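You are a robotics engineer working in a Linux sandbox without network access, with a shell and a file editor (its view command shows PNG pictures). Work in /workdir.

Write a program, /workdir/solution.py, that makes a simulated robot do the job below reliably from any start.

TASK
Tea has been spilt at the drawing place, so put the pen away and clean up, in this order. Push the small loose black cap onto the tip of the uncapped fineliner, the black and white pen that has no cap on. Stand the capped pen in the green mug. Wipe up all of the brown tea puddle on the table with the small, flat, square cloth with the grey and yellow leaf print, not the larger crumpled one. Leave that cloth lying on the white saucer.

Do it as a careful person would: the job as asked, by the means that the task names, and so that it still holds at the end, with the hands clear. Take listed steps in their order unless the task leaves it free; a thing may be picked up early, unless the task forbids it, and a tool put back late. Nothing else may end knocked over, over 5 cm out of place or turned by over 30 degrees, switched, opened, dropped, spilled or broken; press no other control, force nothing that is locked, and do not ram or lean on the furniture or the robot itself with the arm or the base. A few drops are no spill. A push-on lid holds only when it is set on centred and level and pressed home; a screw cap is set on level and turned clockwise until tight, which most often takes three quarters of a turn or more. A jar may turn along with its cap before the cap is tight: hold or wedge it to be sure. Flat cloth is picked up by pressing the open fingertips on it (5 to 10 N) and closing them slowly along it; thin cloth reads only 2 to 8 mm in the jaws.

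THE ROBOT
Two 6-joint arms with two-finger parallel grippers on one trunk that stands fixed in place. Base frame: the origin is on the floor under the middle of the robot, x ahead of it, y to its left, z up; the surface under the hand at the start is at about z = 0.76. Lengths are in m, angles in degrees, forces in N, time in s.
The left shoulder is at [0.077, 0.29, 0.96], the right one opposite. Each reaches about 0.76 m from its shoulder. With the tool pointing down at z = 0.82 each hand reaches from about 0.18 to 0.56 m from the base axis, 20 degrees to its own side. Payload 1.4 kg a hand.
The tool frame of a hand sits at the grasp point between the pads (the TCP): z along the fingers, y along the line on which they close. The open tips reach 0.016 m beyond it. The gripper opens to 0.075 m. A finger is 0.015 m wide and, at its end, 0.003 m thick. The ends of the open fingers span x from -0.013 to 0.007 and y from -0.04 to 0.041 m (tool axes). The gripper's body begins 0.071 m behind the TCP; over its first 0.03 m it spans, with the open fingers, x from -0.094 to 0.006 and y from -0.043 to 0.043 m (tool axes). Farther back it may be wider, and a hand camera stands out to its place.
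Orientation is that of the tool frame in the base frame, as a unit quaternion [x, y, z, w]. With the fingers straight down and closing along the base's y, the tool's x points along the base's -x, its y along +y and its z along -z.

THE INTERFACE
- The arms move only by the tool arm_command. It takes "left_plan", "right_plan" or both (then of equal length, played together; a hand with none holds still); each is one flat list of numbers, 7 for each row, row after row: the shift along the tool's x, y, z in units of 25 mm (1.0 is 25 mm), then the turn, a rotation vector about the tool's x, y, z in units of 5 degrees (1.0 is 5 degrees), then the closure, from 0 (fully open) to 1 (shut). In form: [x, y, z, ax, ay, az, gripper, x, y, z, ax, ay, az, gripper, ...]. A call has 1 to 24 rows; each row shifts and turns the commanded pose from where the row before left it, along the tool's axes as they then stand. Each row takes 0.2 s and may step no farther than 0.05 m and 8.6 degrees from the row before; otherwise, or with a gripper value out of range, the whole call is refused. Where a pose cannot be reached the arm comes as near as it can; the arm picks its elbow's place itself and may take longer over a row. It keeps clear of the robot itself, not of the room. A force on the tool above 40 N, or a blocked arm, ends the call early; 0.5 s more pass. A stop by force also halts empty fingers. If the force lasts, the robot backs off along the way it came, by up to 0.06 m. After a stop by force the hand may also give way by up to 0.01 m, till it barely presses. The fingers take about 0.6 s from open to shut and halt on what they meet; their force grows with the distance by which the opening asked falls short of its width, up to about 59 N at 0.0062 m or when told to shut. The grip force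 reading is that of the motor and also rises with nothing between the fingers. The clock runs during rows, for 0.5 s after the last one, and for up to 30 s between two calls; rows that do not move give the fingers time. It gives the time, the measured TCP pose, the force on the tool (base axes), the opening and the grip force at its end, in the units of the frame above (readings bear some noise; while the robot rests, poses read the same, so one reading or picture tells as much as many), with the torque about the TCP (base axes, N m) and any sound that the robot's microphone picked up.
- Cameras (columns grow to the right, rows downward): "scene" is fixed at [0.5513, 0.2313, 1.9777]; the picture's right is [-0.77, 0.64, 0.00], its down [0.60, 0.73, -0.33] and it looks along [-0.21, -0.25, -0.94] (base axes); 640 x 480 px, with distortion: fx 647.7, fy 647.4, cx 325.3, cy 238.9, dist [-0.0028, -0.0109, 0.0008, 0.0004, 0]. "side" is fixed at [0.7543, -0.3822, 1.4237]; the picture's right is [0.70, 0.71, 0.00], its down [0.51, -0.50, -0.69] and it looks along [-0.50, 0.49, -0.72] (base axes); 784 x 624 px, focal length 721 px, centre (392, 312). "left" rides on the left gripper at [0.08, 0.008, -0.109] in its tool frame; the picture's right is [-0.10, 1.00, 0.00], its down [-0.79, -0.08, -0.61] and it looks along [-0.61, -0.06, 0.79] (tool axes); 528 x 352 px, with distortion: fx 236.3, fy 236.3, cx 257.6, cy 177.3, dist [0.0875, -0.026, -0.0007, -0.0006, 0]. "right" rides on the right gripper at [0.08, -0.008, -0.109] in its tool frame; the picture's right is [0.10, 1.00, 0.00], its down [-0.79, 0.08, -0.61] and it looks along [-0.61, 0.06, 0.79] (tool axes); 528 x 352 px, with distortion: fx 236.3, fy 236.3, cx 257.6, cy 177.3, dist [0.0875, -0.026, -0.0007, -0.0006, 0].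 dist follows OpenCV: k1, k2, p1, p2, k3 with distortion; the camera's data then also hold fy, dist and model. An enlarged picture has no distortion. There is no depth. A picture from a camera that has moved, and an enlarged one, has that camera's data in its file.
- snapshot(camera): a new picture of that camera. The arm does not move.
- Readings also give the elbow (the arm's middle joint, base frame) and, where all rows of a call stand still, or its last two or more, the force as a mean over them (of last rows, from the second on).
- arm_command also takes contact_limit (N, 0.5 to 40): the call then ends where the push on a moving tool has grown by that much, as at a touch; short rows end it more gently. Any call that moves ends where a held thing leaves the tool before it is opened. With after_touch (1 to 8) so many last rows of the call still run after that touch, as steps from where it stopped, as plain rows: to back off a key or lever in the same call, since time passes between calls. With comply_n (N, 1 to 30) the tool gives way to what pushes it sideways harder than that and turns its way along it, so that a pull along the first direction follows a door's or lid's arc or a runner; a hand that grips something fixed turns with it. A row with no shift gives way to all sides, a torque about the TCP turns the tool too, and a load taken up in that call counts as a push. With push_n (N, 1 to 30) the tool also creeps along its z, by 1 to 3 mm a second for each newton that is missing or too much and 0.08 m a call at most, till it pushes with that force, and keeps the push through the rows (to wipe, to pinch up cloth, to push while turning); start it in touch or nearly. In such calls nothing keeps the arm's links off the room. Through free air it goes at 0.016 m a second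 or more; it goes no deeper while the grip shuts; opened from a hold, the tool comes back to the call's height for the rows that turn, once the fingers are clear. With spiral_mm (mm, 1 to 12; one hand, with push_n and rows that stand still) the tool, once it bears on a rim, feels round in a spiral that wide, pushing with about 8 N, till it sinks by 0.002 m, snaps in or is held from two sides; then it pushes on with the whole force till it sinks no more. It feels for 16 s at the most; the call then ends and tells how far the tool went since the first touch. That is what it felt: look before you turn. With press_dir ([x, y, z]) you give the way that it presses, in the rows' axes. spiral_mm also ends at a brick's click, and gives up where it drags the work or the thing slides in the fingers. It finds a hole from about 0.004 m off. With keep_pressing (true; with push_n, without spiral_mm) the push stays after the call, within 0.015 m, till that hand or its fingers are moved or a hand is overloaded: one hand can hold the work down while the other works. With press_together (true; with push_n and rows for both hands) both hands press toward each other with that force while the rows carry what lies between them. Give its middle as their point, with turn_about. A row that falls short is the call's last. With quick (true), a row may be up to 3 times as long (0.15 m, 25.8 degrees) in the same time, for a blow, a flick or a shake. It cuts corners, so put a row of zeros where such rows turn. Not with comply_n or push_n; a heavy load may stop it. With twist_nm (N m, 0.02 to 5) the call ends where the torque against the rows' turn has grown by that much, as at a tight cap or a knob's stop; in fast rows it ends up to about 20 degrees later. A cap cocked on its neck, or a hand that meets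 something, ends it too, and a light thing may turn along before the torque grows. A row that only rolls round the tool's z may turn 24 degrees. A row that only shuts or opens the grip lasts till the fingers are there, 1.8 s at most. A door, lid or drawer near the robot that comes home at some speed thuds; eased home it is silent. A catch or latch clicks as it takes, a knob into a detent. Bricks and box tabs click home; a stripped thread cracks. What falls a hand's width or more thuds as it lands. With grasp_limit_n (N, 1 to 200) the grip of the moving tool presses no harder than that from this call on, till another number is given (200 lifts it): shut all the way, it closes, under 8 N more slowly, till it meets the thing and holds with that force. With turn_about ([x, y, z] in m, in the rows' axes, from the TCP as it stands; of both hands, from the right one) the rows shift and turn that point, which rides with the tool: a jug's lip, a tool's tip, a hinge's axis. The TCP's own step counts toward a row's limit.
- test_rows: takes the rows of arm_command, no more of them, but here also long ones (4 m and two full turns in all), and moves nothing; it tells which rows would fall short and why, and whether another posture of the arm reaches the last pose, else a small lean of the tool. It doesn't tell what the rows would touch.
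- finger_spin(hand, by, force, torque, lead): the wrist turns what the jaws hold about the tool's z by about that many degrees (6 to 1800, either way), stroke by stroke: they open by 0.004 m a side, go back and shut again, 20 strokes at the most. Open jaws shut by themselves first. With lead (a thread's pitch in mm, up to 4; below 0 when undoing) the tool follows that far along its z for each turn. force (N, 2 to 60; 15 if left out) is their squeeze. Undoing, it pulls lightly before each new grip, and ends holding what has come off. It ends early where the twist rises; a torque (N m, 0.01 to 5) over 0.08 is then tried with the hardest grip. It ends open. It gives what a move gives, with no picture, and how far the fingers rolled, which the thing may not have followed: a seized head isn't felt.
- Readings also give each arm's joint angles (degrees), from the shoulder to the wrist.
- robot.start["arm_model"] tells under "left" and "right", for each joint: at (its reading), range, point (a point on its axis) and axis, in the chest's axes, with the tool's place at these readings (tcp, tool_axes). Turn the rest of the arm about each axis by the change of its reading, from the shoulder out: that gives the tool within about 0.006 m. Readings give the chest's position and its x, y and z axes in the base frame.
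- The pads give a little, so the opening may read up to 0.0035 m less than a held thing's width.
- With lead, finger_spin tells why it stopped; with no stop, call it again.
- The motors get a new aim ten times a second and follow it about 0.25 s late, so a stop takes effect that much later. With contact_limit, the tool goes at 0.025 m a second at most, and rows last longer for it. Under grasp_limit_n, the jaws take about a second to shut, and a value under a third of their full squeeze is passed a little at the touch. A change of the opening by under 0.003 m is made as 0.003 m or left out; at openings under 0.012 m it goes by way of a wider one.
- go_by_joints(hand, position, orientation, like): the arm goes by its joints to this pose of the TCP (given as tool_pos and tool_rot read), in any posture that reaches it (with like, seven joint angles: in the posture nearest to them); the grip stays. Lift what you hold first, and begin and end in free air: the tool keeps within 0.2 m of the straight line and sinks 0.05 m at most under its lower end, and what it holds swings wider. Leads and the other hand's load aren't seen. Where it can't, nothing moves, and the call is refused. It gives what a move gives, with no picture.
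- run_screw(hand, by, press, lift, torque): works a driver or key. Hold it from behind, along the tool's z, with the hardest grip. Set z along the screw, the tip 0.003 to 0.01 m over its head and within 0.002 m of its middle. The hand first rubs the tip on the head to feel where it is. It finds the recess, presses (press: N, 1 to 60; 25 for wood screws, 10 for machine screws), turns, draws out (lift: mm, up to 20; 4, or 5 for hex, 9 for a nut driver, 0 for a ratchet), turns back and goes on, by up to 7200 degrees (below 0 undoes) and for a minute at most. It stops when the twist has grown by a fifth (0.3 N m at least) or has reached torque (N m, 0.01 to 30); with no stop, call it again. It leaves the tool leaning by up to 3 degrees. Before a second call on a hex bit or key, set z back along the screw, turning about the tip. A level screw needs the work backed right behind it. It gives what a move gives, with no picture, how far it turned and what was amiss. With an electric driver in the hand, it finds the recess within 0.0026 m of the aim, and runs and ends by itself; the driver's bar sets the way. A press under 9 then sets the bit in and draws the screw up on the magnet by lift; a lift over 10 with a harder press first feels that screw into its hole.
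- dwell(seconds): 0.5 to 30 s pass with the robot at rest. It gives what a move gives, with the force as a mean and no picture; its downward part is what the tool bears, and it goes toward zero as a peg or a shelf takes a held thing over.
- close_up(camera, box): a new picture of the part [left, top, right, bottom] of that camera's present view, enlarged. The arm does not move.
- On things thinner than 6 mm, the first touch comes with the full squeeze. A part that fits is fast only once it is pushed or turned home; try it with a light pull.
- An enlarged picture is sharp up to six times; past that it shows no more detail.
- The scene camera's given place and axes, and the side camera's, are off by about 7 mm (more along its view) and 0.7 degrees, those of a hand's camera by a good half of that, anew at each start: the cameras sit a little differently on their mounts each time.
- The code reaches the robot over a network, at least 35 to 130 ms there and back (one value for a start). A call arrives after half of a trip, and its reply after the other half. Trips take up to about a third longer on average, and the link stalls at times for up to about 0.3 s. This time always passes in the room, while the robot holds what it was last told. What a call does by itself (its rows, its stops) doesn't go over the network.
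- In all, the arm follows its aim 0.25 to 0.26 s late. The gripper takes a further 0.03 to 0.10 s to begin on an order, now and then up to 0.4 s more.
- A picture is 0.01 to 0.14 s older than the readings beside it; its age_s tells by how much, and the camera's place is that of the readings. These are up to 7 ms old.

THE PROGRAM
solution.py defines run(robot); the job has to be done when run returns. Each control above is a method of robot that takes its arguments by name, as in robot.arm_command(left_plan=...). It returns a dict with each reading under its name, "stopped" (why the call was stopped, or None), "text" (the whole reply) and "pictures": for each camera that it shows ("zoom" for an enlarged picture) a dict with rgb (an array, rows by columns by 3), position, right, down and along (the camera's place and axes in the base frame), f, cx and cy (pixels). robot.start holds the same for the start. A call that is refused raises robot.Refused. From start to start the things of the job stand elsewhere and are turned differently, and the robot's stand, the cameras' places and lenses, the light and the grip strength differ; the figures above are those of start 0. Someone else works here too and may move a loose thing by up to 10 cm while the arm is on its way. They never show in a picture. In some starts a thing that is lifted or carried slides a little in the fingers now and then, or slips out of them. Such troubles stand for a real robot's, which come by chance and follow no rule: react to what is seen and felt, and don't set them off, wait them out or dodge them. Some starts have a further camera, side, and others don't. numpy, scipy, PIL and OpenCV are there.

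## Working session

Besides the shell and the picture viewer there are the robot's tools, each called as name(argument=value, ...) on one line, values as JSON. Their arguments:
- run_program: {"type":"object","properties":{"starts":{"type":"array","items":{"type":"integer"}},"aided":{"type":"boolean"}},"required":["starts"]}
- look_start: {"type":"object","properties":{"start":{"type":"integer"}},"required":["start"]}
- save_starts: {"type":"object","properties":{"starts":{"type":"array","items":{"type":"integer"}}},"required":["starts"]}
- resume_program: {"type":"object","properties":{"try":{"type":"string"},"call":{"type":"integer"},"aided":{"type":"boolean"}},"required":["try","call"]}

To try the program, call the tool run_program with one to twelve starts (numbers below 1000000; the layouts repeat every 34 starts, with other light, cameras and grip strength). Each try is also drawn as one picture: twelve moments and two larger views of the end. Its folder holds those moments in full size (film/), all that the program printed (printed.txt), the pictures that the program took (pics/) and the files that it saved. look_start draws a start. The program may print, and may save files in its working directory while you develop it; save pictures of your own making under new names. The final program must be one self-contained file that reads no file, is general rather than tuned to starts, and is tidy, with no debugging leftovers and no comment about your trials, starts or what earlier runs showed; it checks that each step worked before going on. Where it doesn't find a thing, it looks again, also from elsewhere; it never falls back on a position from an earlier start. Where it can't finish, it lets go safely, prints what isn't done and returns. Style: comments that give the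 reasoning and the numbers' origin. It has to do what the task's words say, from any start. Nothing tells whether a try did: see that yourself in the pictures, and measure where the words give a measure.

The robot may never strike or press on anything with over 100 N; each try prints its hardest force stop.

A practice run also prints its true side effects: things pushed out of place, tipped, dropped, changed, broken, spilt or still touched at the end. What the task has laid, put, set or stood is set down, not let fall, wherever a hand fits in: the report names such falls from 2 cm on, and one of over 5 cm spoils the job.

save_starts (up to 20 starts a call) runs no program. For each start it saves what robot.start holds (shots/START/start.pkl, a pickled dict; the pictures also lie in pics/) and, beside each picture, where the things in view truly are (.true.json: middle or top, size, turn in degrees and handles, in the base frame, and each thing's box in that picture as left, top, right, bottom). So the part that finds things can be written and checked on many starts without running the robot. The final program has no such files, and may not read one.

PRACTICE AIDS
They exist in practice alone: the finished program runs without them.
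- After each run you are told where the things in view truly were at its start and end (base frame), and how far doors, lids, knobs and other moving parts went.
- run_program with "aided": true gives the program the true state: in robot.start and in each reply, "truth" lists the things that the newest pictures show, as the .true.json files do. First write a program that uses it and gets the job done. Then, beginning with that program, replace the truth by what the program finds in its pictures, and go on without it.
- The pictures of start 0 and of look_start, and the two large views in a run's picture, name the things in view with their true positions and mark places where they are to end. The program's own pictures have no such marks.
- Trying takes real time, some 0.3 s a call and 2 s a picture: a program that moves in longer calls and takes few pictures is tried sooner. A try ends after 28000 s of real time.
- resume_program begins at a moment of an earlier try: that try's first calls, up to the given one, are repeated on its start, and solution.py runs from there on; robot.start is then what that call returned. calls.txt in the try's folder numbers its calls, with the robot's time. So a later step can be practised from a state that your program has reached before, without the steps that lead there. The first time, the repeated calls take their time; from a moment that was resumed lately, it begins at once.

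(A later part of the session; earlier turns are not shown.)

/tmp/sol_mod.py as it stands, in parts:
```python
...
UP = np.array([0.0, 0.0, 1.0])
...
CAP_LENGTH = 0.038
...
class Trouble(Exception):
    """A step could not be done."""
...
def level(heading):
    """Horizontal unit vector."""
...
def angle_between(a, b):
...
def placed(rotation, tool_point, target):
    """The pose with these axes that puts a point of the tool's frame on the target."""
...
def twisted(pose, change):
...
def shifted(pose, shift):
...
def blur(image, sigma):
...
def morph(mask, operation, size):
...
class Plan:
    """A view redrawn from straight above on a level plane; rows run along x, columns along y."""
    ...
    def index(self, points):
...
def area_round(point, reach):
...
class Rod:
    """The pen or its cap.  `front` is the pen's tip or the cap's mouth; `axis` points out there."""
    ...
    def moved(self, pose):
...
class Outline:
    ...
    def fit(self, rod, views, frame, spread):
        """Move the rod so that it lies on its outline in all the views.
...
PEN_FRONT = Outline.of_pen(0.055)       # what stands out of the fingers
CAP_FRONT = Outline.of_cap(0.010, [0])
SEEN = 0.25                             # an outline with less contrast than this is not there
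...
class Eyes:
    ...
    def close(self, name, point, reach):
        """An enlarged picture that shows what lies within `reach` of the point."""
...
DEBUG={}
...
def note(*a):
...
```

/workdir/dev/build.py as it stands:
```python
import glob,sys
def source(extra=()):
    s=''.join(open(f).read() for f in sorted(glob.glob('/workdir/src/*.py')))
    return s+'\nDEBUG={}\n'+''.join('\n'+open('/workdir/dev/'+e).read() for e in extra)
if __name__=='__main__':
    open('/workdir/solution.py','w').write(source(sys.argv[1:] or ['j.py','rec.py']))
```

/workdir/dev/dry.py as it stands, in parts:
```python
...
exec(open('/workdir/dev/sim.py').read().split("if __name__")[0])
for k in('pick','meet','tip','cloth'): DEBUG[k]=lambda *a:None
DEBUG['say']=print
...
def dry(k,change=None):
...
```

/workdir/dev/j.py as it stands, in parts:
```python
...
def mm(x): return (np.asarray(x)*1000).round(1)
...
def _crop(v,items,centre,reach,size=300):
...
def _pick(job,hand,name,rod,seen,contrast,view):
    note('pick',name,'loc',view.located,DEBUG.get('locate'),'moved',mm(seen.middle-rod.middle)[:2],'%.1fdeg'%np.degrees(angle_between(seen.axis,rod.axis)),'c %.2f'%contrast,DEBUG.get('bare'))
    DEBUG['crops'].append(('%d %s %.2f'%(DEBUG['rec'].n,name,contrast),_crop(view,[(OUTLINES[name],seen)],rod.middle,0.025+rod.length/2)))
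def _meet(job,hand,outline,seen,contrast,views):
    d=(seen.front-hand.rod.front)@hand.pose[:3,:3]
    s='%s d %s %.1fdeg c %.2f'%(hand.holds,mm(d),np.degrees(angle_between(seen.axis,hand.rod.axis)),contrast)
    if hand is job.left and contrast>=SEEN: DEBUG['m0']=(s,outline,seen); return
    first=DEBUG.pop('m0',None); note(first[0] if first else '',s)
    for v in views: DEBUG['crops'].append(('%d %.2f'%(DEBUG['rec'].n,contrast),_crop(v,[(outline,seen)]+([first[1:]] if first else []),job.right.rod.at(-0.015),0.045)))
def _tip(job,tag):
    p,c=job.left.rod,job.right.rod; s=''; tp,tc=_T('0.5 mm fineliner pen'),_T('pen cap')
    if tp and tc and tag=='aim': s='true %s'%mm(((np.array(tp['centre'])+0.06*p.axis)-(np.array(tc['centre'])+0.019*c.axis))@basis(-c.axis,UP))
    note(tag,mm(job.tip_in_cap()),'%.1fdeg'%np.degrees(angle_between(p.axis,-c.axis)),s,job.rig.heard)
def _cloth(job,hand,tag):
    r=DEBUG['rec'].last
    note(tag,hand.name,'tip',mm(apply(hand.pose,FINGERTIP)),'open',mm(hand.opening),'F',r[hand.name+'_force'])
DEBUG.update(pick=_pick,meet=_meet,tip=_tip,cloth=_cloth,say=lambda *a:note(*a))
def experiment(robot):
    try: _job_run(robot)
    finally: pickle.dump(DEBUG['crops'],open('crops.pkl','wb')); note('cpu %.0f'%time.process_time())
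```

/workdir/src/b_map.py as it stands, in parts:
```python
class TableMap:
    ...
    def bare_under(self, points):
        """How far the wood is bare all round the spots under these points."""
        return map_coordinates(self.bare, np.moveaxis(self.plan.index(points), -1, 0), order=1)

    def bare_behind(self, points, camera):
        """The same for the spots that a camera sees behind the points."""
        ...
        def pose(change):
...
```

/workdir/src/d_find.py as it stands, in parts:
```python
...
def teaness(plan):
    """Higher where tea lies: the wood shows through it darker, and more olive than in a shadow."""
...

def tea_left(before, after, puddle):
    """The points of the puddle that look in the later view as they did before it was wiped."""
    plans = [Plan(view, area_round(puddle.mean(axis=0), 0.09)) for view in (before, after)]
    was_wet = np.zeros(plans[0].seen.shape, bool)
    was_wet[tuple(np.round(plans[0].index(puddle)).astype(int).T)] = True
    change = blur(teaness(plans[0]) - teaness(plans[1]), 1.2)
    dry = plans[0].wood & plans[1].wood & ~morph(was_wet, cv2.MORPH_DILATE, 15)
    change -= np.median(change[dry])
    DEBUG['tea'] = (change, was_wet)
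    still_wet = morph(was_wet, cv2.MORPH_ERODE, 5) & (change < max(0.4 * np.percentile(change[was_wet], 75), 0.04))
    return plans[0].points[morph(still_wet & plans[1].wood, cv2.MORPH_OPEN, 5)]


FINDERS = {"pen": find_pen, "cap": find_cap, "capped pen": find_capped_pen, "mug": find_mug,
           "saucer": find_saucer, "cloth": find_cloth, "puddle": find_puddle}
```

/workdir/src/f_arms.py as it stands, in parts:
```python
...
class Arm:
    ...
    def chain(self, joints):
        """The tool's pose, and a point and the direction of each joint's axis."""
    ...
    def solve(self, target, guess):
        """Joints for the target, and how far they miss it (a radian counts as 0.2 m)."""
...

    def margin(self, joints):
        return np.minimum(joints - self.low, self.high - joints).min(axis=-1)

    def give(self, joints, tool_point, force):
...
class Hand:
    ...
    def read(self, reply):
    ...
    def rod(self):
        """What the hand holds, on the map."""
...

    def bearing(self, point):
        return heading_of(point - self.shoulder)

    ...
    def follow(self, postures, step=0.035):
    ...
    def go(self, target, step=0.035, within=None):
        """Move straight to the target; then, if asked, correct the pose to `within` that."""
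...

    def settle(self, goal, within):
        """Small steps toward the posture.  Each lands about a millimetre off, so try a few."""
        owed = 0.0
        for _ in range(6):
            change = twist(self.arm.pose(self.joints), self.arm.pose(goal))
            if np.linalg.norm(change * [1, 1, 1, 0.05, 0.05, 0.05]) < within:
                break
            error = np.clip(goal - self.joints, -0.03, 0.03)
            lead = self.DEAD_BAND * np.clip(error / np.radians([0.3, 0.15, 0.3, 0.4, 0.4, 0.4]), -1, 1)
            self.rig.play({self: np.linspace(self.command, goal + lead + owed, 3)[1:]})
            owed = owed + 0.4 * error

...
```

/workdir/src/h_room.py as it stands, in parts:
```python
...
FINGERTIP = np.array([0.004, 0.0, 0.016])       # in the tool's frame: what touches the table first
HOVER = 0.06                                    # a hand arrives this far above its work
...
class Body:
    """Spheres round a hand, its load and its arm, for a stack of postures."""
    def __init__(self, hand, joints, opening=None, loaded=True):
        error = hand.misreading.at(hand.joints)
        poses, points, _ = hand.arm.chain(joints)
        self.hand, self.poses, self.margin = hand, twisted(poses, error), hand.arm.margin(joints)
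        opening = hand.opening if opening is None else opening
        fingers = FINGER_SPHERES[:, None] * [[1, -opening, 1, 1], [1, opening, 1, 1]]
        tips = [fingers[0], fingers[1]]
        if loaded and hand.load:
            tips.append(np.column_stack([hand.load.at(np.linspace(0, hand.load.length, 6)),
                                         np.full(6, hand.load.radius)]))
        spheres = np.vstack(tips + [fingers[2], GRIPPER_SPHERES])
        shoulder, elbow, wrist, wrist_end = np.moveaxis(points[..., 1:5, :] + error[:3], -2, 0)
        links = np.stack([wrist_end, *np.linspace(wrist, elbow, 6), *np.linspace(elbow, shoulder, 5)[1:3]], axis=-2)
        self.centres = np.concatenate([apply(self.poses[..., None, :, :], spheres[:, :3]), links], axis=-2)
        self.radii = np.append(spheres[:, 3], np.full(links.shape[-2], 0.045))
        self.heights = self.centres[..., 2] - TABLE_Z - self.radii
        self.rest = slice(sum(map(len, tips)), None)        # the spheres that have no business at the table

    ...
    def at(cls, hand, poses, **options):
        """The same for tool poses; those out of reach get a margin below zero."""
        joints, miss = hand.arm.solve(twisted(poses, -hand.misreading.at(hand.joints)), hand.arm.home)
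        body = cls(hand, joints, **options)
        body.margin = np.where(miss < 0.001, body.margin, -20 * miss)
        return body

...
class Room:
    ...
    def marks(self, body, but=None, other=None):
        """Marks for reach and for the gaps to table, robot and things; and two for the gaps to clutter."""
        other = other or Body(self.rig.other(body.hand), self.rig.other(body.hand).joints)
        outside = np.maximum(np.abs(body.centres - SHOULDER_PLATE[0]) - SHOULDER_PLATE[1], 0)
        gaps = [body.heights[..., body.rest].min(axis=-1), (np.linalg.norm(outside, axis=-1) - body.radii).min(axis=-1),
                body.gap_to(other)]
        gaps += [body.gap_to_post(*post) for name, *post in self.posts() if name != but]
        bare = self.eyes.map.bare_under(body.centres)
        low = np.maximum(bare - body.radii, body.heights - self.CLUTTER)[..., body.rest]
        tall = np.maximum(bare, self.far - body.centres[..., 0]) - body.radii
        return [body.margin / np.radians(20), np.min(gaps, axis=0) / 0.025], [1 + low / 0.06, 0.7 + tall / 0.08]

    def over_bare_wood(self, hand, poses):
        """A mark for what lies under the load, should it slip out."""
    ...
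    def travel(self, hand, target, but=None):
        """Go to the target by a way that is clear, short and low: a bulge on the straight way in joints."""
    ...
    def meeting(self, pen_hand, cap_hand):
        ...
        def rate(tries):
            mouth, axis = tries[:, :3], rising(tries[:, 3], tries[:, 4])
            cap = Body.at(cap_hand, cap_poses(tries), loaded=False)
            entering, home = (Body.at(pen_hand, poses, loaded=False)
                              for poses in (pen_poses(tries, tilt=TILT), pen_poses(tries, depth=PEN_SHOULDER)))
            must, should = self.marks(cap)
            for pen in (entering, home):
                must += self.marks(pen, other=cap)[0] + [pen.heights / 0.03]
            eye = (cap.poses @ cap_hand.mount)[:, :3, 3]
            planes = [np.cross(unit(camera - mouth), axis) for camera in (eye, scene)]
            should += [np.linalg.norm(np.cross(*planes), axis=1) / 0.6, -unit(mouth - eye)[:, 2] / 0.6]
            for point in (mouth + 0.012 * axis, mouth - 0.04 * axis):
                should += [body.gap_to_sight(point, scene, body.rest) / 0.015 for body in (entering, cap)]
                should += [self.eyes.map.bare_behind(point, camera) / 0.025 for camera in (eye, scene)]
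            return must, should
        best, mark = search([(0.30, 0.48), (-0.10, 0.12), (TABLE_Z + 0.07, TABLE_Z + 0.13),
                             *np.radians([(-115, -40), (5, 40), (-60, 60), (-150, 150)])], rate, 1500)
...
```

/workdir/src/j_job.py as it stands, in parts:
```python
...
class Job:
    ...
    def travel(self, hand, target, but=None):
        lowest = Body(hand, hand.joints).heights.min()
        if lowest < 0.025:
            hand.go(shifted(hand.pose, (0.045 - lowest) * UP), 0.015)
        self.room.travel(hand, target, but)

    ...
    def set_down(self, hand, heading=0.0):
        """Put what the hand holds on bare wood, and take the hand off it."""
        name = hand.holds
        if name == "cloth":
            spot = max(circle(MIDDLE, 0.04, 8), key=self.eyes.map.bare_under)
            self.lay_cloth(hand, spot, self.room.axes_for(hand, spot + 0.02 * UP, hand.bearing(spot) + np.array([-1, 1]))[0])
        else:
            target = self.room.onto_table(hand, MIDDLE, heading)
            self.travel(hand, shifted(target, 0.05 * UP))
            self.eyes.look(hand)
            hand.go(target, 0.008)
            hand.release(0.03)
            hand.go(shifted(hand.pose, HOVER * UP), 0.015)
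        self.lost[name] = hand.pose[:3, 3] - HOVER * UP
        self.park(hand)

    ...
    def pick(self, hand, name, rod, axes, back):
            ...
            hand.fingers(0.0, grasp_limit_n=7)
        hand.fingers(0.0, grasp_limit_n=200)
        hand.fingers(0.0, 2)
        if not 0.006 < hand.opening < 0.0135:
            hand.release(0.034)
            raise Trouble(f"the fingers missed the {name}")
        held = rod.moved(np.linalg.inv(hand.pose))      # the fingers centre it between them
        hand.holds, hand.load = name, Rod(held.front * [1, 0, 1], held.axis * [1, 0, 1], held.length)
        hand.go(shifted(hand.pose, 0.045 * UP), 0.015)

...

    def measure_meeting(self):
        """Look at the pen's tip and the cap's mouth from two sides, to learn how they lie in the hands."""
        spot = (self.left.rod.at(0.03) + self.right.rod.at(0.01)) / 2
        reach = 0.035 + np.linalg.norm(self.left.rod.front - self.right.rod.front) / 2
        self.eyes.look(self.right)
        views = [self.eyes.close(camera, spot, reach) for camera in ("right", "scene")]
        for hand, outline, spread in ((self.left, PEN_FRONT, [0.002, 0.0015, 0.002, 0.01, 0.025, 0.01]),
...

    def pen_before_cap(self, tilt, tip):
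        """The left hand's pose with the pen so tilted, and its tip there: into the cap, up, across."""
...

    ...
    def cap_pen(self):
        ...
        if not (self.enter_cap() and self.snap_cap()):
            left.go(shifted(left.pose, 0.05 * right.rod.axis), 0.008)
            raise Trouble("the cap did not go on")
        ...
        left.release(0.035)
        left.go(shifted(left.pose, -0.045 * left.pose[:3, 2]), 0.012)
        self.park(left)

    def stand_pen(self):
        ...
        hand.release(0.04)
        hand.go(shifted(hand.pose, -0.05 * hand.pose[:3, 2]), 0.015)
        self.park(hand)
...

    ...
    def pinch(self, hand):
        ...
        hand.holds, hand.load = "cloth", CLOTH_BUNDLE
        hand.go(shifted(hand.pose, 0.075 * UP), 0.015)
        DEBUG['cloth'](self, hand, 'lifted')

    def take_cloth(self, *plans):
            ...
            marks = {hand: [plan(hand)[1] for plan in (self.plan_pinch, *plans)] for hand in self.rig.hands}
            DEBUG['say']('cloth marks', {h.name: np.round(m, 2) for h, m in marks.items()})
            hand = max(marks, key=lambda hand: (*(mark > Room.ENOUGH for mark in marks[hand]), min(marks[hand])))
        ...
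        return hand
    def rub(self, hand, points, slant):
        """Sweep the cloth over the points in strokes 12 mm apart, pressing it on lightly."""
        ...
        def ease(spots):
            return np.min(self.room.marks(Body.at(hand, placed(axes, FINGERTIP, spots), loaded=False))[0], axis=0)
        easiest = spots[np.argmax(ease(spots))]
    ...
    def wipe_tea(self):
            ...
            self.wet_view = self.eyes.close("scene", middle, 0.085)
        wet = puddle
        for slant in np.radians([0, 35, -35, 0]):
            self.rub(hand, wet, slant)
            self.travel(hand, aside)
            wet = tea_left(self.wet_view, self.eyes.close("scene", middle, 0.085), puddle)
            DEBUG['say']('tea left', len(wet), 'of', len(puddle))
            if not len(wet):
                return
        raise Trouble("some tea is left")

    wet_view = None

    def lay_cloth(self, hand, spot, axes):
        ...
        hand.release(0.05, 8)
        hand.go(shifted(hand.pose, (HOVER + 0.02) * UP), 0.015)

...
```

View /workdir/v/a.png

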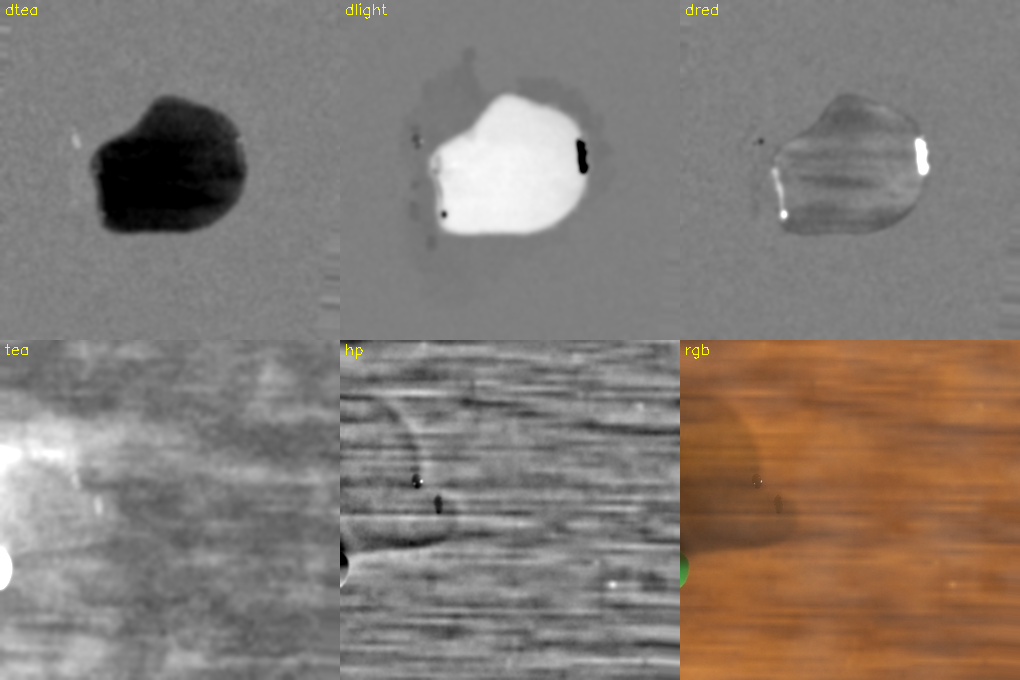

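```bash
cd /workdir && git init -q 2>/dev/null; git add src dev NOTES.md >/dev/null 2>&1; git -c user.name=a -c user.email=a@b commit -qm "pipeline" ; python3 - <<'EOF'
import re
def sub(f,a,b,n=1):
    s=open(f).read(); assert s.count(a)>=1,(f,a); open(f,'w').write(s.replace(a,b) if n==0 else s.replace(a,b,n))
# reach
sub('src/f_arms.py','''    def margin(self, joints):
        return np.minimum(joints - self.low, self.high - joints).min(axis=-1)
''','''    def leeway(self, joints):
        """A mark: 1 with the joints 20 degrees off their ends, and 3 cm short of full stretch."""
        shoulder, elbow, wrist = np.moveaxis(self.chain(joints)[1][..., 1:4, :], -2, 0)
        upper, lower, span = np.linalg.norm([elbow - shoulder, wrist - elbow, wrist - shoulder], axis=-1)
        margin = np.minimum(joints - self.low, self.high - joints).min(axis=-1)
        return np.minimum(margin / np.radians(20), (upper + lower - span) / 0.03)
''')
sub('src/h_room.py','''        self.hand, self.poses, self.margin = hand, twisted(poses, error), hand.arm.margin(joints)''','''        self.hand, self.poses, self.leeway = hand, twisted(poses, error), hand.arm.leeway(joints)''')
sub('src/h_room.py','''those out of reach get a margin below zero''','''those out of reach get a leeway below zero''')
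sub('src/h_room.py','''body.margin = np.where(miss < 0.001, body.margin, -20 * miss)''','''body.leeway = np.where(miss < 0.001, body.leeway, -50 * miss)''')
sub('src/h_room.py','''[body.margin / np.radians(20), np.min''','''[body.leeway, np.min''')
sub('src/f_arms.py','''    def settle(self, goal, within):''','''    def withdraw(self, shift, step=0.015):
        """Move off by this shift; at the end of the arm's reach, toward the shoulder as well."""
        inward = np.multiply.outer(np.linspace(0, -0.08, 17), level(self.bearing(self.pose[:3, 3])))
        start = self.arm.pose(self.joints)
        ways, miss = self.arm.solve(shifted(start, (shift + inward)[:, None] * np.linspace(0, 1, 7)[1:, None]), self.joints)
        self.follow(ways[np.argmin(np.maximum(miss.max(axis=1), 0.001))], step)

    def settle(self, goal, within):''')
f='src/j_job.py'
sub(f,'hand.go(shifted(hand.pose, (0.045 - lowest) * UP), 0.015)','hand.withdraw((0.045 - lowest) * UP)')
sub(f,'hand.go(shifted(hand.pose, HOVER * UP), 0.015)','hand.withdraw(HOVER * UP)',0)
sub(f,'hand.go(shifted(hand.pose, 0.045 * UP), 0.015)','hand.withdraw(0.045 * UP)')
sub(f,'left.go(shifted(left.pose, 0.05 * right.rod.axis), 0.008)','left.withdraw(0.05 * right.rod.axis, 0.008)')
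sub(f,'left.go(shifted(left.pose, -0.045 * left.pose[:3, 2]), 0.012)','left.withdraw(-0.045 * left.pose[:3, 2])')
sub(f,'hand.go(shifted(hand.pose, -0.05 * hand.pose[:3, 2]), 0.015)','hand.withdraw(-0.05 * hand.pose[:3, 2])')
sub(f,'hand.go(shifted(hand.pose, 0.075 * UP), 0.015)','hand.withdraw(0.075 * UP)')
sub(f,'hand.go(shifted(hand.pose, (HOVER + 0.02) * UP), 0.015)','hand.withdraw((HOVER + 0.02) * UP)')
sub(f,'''            return np.min(self.room.marks(Body.at(hand, placed(axes, FINGERTIP, spots), loaded=False))[0], axis=0)''','''            bodies = (Body.at(hand, placed(axes, FINGERTIP, spots + height * UP), loaded=False) for height in (0, HOVER))
            return np.min([self.room.marks(body)[0] for body in bodies], axis=(0, 1))''')
sub('src/b_map.py','''        return map_coordinates(self.bare, np.moveaxis(self.plan.index(points), -1, 0), order=1)''','''        return map_coordinates(self.bare, np.moveaxis(self.plan.index(points)[None], -1, 0), order=1)[0]''')
# meeting measurement
s=open(f).read(); a=s.index('    def measure_meeting'); b=s.index('    def pen_before_cap')
s=s[:a]+'''    def sight(self, hand, outline, views, spread):
        """Where the views show the part that the hand holds."""
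        seen, contrast = outline.fit(hand.rod, views, hand.pose, spread)
        DEBUG['meet'](self, hand, outline, seen, contrast, views)
        if contrast < SEEN:
            name = hand.holds
            self.set_down(hand)
            raise Trouble(f"the {name} is not seen where the hand should hold it")
        return seen

    def measure_meeting(self):
        """Learn how the pen and the cap lie in the hands, from two sides.

        Only their places relative to each other matter.  The cap rides with its hand's camera, and
        the scene camera's picture is laid onto the cap, so the hands' misreadings drop out.
        """
        left, right = self.rig.hands
        spot = (left.rod.at(0.03) + right.rod.at(0.01)) / 2
        reach = 0.035 + np.linalg.norm(left.rod.front - right.rod.front) / 2
        near, above = (self.eyes.close(camera, spot, reach) for camera in ("right", "scene"))
        right.feel(self.sight(right, CAP_FRONT, [near], [0.0005, 0.0007, 0.001, 0.01, 0.003, 0.01]))
        cap = self.sight(right, CAP_FRONT, [above], [0.0015, 0.0015, 0.0015, 0.005, 0.015, 0.005])
        above.position = above.position + right.rod.front - cap.front
        right.feel(Rod(right.rod.front, cap.axis, CAP_LENGTH))
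        left.feel(self.sight(left, PEN_FRONT, [near, above], [0.002, 0.0015, 0.002, 0.01, 0.025, 0.01]))

'''+s[b:]
open(f,'w').write(s)
sub('src/f_arms.py','''    def bearing(self, point):''','''    def feel(self, rod):
        """Take it that what the hand holds lies there on the map."""
        self.load = rod.moved(np.linalg.inv(self.pose))

    def bearing(self, point):''')
sub('src/h_room.py','''                should += [self.eyes.map.bare_behind(point, camera) / 0.025 for camera in (eye, scene)]
''','''                should += [self.eyes.map.bare_behind(point, camera) / 0.025 for camera in (eye, scene)]
            should += [self.over_bare_wood(body.hand, body.poses) for body in (entering, cap)]
''')
# tea
f='src/d_find.py'; s=open(f).read(); a=s.index('def tea_left'); b=s.index('FINDERS =')
s=s[:a]+'''def tea_left(before, after, puddle):
    """Where tea lies after wiping: in the puddle where little has changed, and round it in new drops."""
    plans = [Plan(view, area_round(puddle.mean(axis=0), 0.09)) for view in (before, after)]
    was_wet = np.zeros(plans[0].seen.shape, bool)
    was_wet[tuple(np.round(plans[0].index(puddle)).astype(int).T)] = True
    wood = plans[0].wood & plans[1].wood
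    drying = blur(teaness(plans[0]) - teaness(plans[1]), 1.0)
    drying -= np.median(drying[wood & ~morph(was_wet, cv2.MORPH_DILATE, 15)])
    full = max(np.percentile(drying[was_wet], 75), 0.1)
    DEBUG['tea'] = (drying, was_wet, plans)
    wet = morph(was_wet, cv2.MORPH_ERODE, 3) & (drying < 0.35 * full)
    wet |= morph(was_wet, cv2.MORPH_DILATE, 71) & (drying < -0.2 * full)
    return plans[0].points[morph(wet & wood, cv2.MORPH_OPEN, 3)]


'''+s[b:]
open(f,'w').write(s)
f='src/j_job.py'
sub(f,'''        wet = puddle
        for slant in np.radians([0, 35, -35, 0]):
            self.rub(hand, wet, slant)
            self.travel(hand, aside)
            wet = tea_left(self.wet_view, self.eyes.close("scene", middle, 0.085), puddle)
            DEBUG['say']('tea left', len(wet), 'of', len(puddle))
            if not len(wet):
                return
''','''        wet = puddle
        for count, slant in enumerate(np.radians([0, 35, -35, 0, 35])):
            self.rub(hand, wet, slant)
            self.travel(hand, aside)
            wet = tea_left(self.wet_view, self.eyes.close("scene", middle, 0.085), puddle)
            DEBUG['wet'](self, wet, puddle)
            if not count:       # the first pass pushes some tea past the edges, so the second goes wider
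                wet = np.vstack([wet, middle + 1.3 * (puddle - middle)])
            if not len(wet):
                return
''')
s=open('dev/j.py').read()
a=s.index('def _meet'); b=s.index('def _tip')
s=s[:a]+'''def _meet(job,hand,outline,seen,contrast,views):
    d=(seen.front-hand.rod.front)@hand.pose[:3,:3]
    DEBUG['m0']=DEBUG.get('m0','')+' | %s %s %.1f c%.2f'%(hand.holds,mm(d),np.degrees(angle_between(seen.axis,hand.rod.axis)),contrast)
    if hand is job.right and contrast>=SEEN: return
    fine(DEBUG.pop('m0'))
    for v in views: DEBUG['crops'].append(('%d %.2f'%(DEBUG['rec'].n,contrast),_crop(v,[(outline,seen),(CAP_FRONT,job.right.rod)],job.right.rod.at(-0.015),0.045)))
def _wet(job,wet,puddle):
    note('tea left',len(wet),'of',len(puddle)); drying,was,plans=DEBUG['tea']
    a=cv2.cvtColor(np.clip(128+drying*500,0,255).astype(np.uint8),cv2.COLOR_GRAY2BGR)
    if len(wet): a[tuple(np.round(plans[0].index(wet)).astype(int).T)+(2,)]=255
    DEBUG['crops'].append(('%d tea %d'%(DEBUG['rec'].n,len(wet)),cv2.resize(a,(300,300))))
    DEBUG['crops'].append(('%d after'%DEBUG['rec'].n,_crop(plans[1].view,[],puddle.mean(0),0.085)))
def fine(*a):
    r=DEBUG['rec']; DEBUG.setdefault('fine',[]).append(' '.join(map(str,('[%d %.0fs]'%(r.n,r.time),)+a)))
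'''+s[b:]
s=s.replace("    note('pick',name","    fine('pick',name").replace("    note(tag,mm(job.tip","    fine(tag,mm(job.tip").replace("    note(tag,hand.name,'tip'","    fine(tag,hand.name,'tip'")
s=s.replace("DEBUG.update(pick=_pick,","DEBUG.update(wet=_wet,fine_=fine,pick=_pick,")
s=s.replace("note('cpu %.0f'%time.process_time())","note('cpu %.0f'%time.process_time()); open('fine.txt','w').write('\\n'.join(DEBUG.get('fine',[]))+'\\n')")
s=s.replace("say=lambda *a:note(*a)","say=lambda *a:(note(*a),fine(*a))")
open('dev/j.py','w').write(s)
f='src/j_job.py'
for k in ("meeting","mug","cloth marks","wipe"): sub(f,"DEBUG['say']('%s'"%k,"DEBUG['fine_']('%s'"%k)
sub('dev/dry.py',"for k in('pick','meet','tip','cloth')","for k in('pick','meet','tip','cloth','wet','fine_')")
EOF
python3 dev/dry.py 19 && python3 dev/sim.py $(seq 0 33) 2>&1 | grep -v "^  >" | awk '/^==/{printf "\n%s ",$2} /^pen|^cap/{printf "%s ",$NF} /^meet|^mug/{printf "%s %s ",$1,$2} /^left|^right|TROUBLE/{printf " %s",$0}' | cut -c1-220
```

```text
cap_pen 5.078754186630249
stand_pen 1.4431538581848145
wipe_tea 8.542446851730347
cloth off the saucer by 0.0
leave_cloth 1.0069730281829834
let_go 0.0008101463317871094

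0 1.43 1.44 meet 1.28 mug 0.98  left | hd  -11 lean 20  1.23 | hd   -7 lean 28  1.01 | hd  -61 lean 23  1.00 right | hd   65 lean 35  0.99 | hd   14 lean 20  1.02 | hd   41 lean 20  1.04
1 1.43 0.99 meet 1.00 mug 1.00  left | hd   -7 lean 21  1.24 | hd  -50 lean 36  0.98 | hd  -65 lean 42 -0.91 right | hd   70 lean 27  1.01 | hd    2 lean 22  1.01 | hd  -24 lean 20  1.00
2 1.43 1.51 meet 1.10 mug 1.00  left | hd   -9 lean 20  1.23 | hd  -14 lean 35  1.03 | hd  -47 lean 42  0.77 right | hd   55 lean 42  0.85 | hd   11 lean 38  0.92 | hd  -32 lean 21  0.98
3 1.43 1.01 meet 1.31 mug 1.00  left | hd  -12 lean 20  1.23 | hd  -57 lean 43  0.97 | hd  -63 lean 42 -1.46 right | hd   65 lean 36  1.02 | hd   -1 lean 25  1.13 | hd    1 lean 21  1.92
4 1.43 1.00 meet 1.11 mug 0.99  left | hd   -8 lean 20  1.23 | hd  -36 lean 28  1.01 | hd  -55 lean 20  1.91 right | hd   65 lean 35  0.99 | hd   32 lean 20  1.43 | hd   37 lean 21  1.51
5 1.43 1.44 meet 1.20 mug 0.98  left | hd  -11 lean 20  1.23 | hd  -53 lean 28  1.01 | hd  -63 lean 34  0.98 right | hd   65 lean 35  0.98 | hd   32 lean 20  1.22 | hd   21 lean 21  1.06
6 1.43 1.00 meet 1.39 mug 0.97  left | hd  -11 lean 20  1.23 | hd  -41 lean 21  1.00 | hd  -56 lean 21  1.92 right | hd   55 lean 42  0.85 | hd   26 lean 22  1.03 | hd   43 lean 21  1.46
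7 1.43 1.60 meet 1.03 mug 1.00  left | hd  -12 lean 20  1.23 | hd  -57 lean 43  0.97 | hd  -58 lean 39  0.97 right | hd   66 lean 35  0.98 | hd   25 lean 20  1.04 | hd   15 lean 21  1.92
8 1.43 1.16 meet 1.00 mug 0.98  left | hd   -9 lean 20  1.23 | hd  -25 lean 30  0.99 | hd  -49 lean 21  1.51 right | hd   54 lean 42 -0.21 | hd   19 lean 30  0.99 | hd   34 lean 21  1.92
9 1.43 1.08 meet 1.27 mug 1.00  left | hd  -12 lean 20  1.23 | hd  -34 lean 36  0.97 | hd  -62 lean 42  0.10 right | hd   56 lean 42  0.99 | hd    8 lean 27  1.03 | hd    6 lean 21  1.92
10 1.43 1.29 meet 1.19 mug 1.00  left | hd  -12 lean 20  1.23 | hd  -39 lean 37  1.01 | hd  -55 lean 42 -0.83 right | hd   58 lean 42  0.98 | hd   11 lean 25  0.97 | hd    6 lean 21  1.41
11 1.43 1.13 meet 1.11 mug 0.95  left | hd   -9 lean 20  1.23 | hd  -53 lean 36  1.02 | hd  -59 lean 28  1.00 right | hd   72 lean 28  1.01 | hd   13 lean 20  1.43 | hd   39 lean 20  1.01
12 1.22 1.09 meet 1.47 mug 1.00  left | hd  -10 lean 20  1.23 | hd  -45 lean 20  1.28 | hd  -68 lean 32  0.99 right | hd   69 lean 37  0.98 | hd   51 lean 21  1.43 | hd   53 lean 19  1.03
13 1.43 1.01 meet 1.22 mug 0.99  left | hd   -9 lean 20  1.23 | hd  -41 lean 21  1.01 | hd  -57 lean 35  1.00 right | hd   55 lean 42  0.85 | hd   26 lean 22  1.03 | hd    9 lean 21  1.00
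14 1.22 1.10 meet 1.25 mug 0.99  left | hd   -0 lean 21  1.24 | hd  -17 lean 20  1.07 | hd  -64 lean 20  1.06 right | hd   67 lean 37  1.00 | hd   41 lean 20  1.18 | hd   63 lean 20  1.05
15 1.22 1.01 meet 1.18 mug 1.00  left | hd  -10 lean 20  1.23 | hd  -30 lean 20  1.43 | hd  -59 lean 20  1.91 right | hd   69 lean 37  0.98 | hd   27 lean 20  1.43 | hd   45 lean 21  1.13
16 1.43 1.10 meet 1.03 mug 1.00  left | hd   -2 lean 20  1.23 | hd  -39 lean 37  1.01 | hd  -51 lean 21  1.24 right | hd   58 lean 42  0.98 | hd   13 lean 25  1.19 | hd   32 lean 21  1.92
17 1.43 1.81 meet 1.48 mug 1.00  left | hd   -0 lean 24  1.25 | hd  -57 lean 43  0.97 | hd  -54 lean 32  1.02 right | hd   61 lean 35  0.98 | hd   32 lean 20  1.12 | hd   22 lean 21  1.92
18 1.43 1.23 meet 1.04 mug 0.90  left | hd  -10 lean 20  1.23 | hd  -32 lean 37  1.03 | hd  -55 lean 21  1.01 right | hd   58 lean 42  0.98 | hd   27 lean 26  1.01 | hd   31 lean 21  1.92
19 1.43 1.06 meet 1.49 mug 0.98  left | hd  -13 lean 20  1.23 | hd  -34 lean 43  0.75 | hd  -64 lean 31  1.02 right | hd   72 lean 28  1.00 | hd  -10 lean 40  0.75 | hd   26 lean 21  1.03
20 1.43 1.00 meet 1.04 mug 1.00  left | hd   -9 lean 20  1.23 | hd  -35 lean 30  1.00 | hd  -49 lean 21  1.92 right | hd   46 lean 42 -0.27 | hd   26 lean 30  0.99 | hd   39 lean 21  1.92
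21 1.43 1.10 meet 1.22 mug 0.99  left | hd   -3 lean 20  1.23 | hd  -41 lean 21  1.00 | hd  -51 lean 21  1.11 right | hd   55 lean 42  0.84 | hd   26 lean 22  1.02 | hd   52 lean 21  1.13
22 1.43 1.47 meet 1.11 mug 0.93  left | hd  -11 lean 20  1.23 | hd  -36 lean 28  1.01 | hd  -61 lean 21  1.92 right | hd   65 lean 35  0.99 | hd   27 lean 20  1.43 | hd   41 lean 21  1.08
23 1.43 1.90 meet 1.37 mug 1.00  left | hd  -11 lean 20  1.23 | hd  -57 lean 43  0.97 | hd  -59 lean 42  0.59 right | hd   66 lean 36  0.99 | hd   25 lean 21  1.24 | hd   11 lean 21  1.92
24 1.43 1.44 meet 1.47 mug 1.00  left | hd  -11 lean 20  1.23 | hd  -36 lean 28  1.01 | hd  -62 lean 35  0.98 right | hd   65 lean 35  0.99 | hd   27 lean 20  1.43 | hd   43 lean 21  1.00
25 1.43 1.44 meet 1.47 mug 1.00  left | hd  -11 lean 20  1.23 | hd  -36 lean 28  1.00 | hd  -65 lean 21  1.09 right | hd   65 lean 35  1.01 | hd   27 lean 20  1.43 | hd   48 lean 20  1.01
26 1.43 1.00 meet 1.37 mug 1.00  left | hd    1 lean 24  1.25 | hd  -24 lean 31  1.04 | hd  -57 lean 33  0.99 right | hd   40 lean 42 -0.25 | hd   14 lean 34  1.00 | hd   19 lean 21  1.59
27 1.43 0.91 meet 1.43 mug 1.00  left | hd    0 lean 23  1.25 | hd  -31 lean 22  1.07 | hd  -54 lean 21  1.92 right | hd   55 lean 42  0.85 | hd   23 lean 22  1.01 | hd   47 lean 21  1.74
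28 1.43 1.13 meet 1.54 mug 0.99  left | hd  -12 lean 20  1.23 | hd  -43 lean 36  0.97 | hd  -62 lean 42 -0.51 right | hd   57 lean 42  0.97 | hd    9 lean 26  0.99 | hd    5 lean 21  1.92
29 1.43 1.80 meet 1.39 mug 1.00  left | hd   -1 lean 21  1.24 | hd  -57 lean 43  0.97 | hd  -62 lean 42 -1.88 right | hd   59 lean 34  1.00 | hd   19 lean 19  1.00 | hd   -1 lean 21  1.47
30 1.43 1.21 meet 1.06 mug 1.00  left | hd   -9 lean 20  1.23 | hd  -25 lean 30  0.99 | hd  -52 lean 25  1.00 right | hd   48 lean 42 -0.26 | hd   19 lean 30  0.99 | hd   27 lean 21  1.92
31 1.43 1.12 meet 1.38 mug 0.96  left | hd  -11 lean 20  1.23 | hd  -36 lean 28  1.00 | hd  -55 lean 21  1.03 right | hd   65 lean 35  0.99 | hd   32 lean 20  1.43 | hd   43 lean 20  1.00
32 1.43 1.00 meet 1.11 mug 0.98  left | hd   -0 lean 24  1.25 | hd  -28 lean 36  1.06 | hd  -59 lean 28  1.00 right | hd   72 lean 28  1.00 | hd  -18 lean 31  0.98 | hd   44 lean 21  1.04
33 1.43 1.00 meet 1.50 mug 1.00  left | hd   -9 lean 20  1.23 | hd  -41 lean 21  1.00 | hd  -58 lean 26  1.00 right | hd   55 lean 42  0.84 | hd   26 lean 22  1.01 | hd   24 lean 21  1.09bash: git: command not found
```

```bash
cd /workdir && mkdir -p bak && cp -r src bak/src_018 && python3 dev/build.py
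```

```text
(no output)
```

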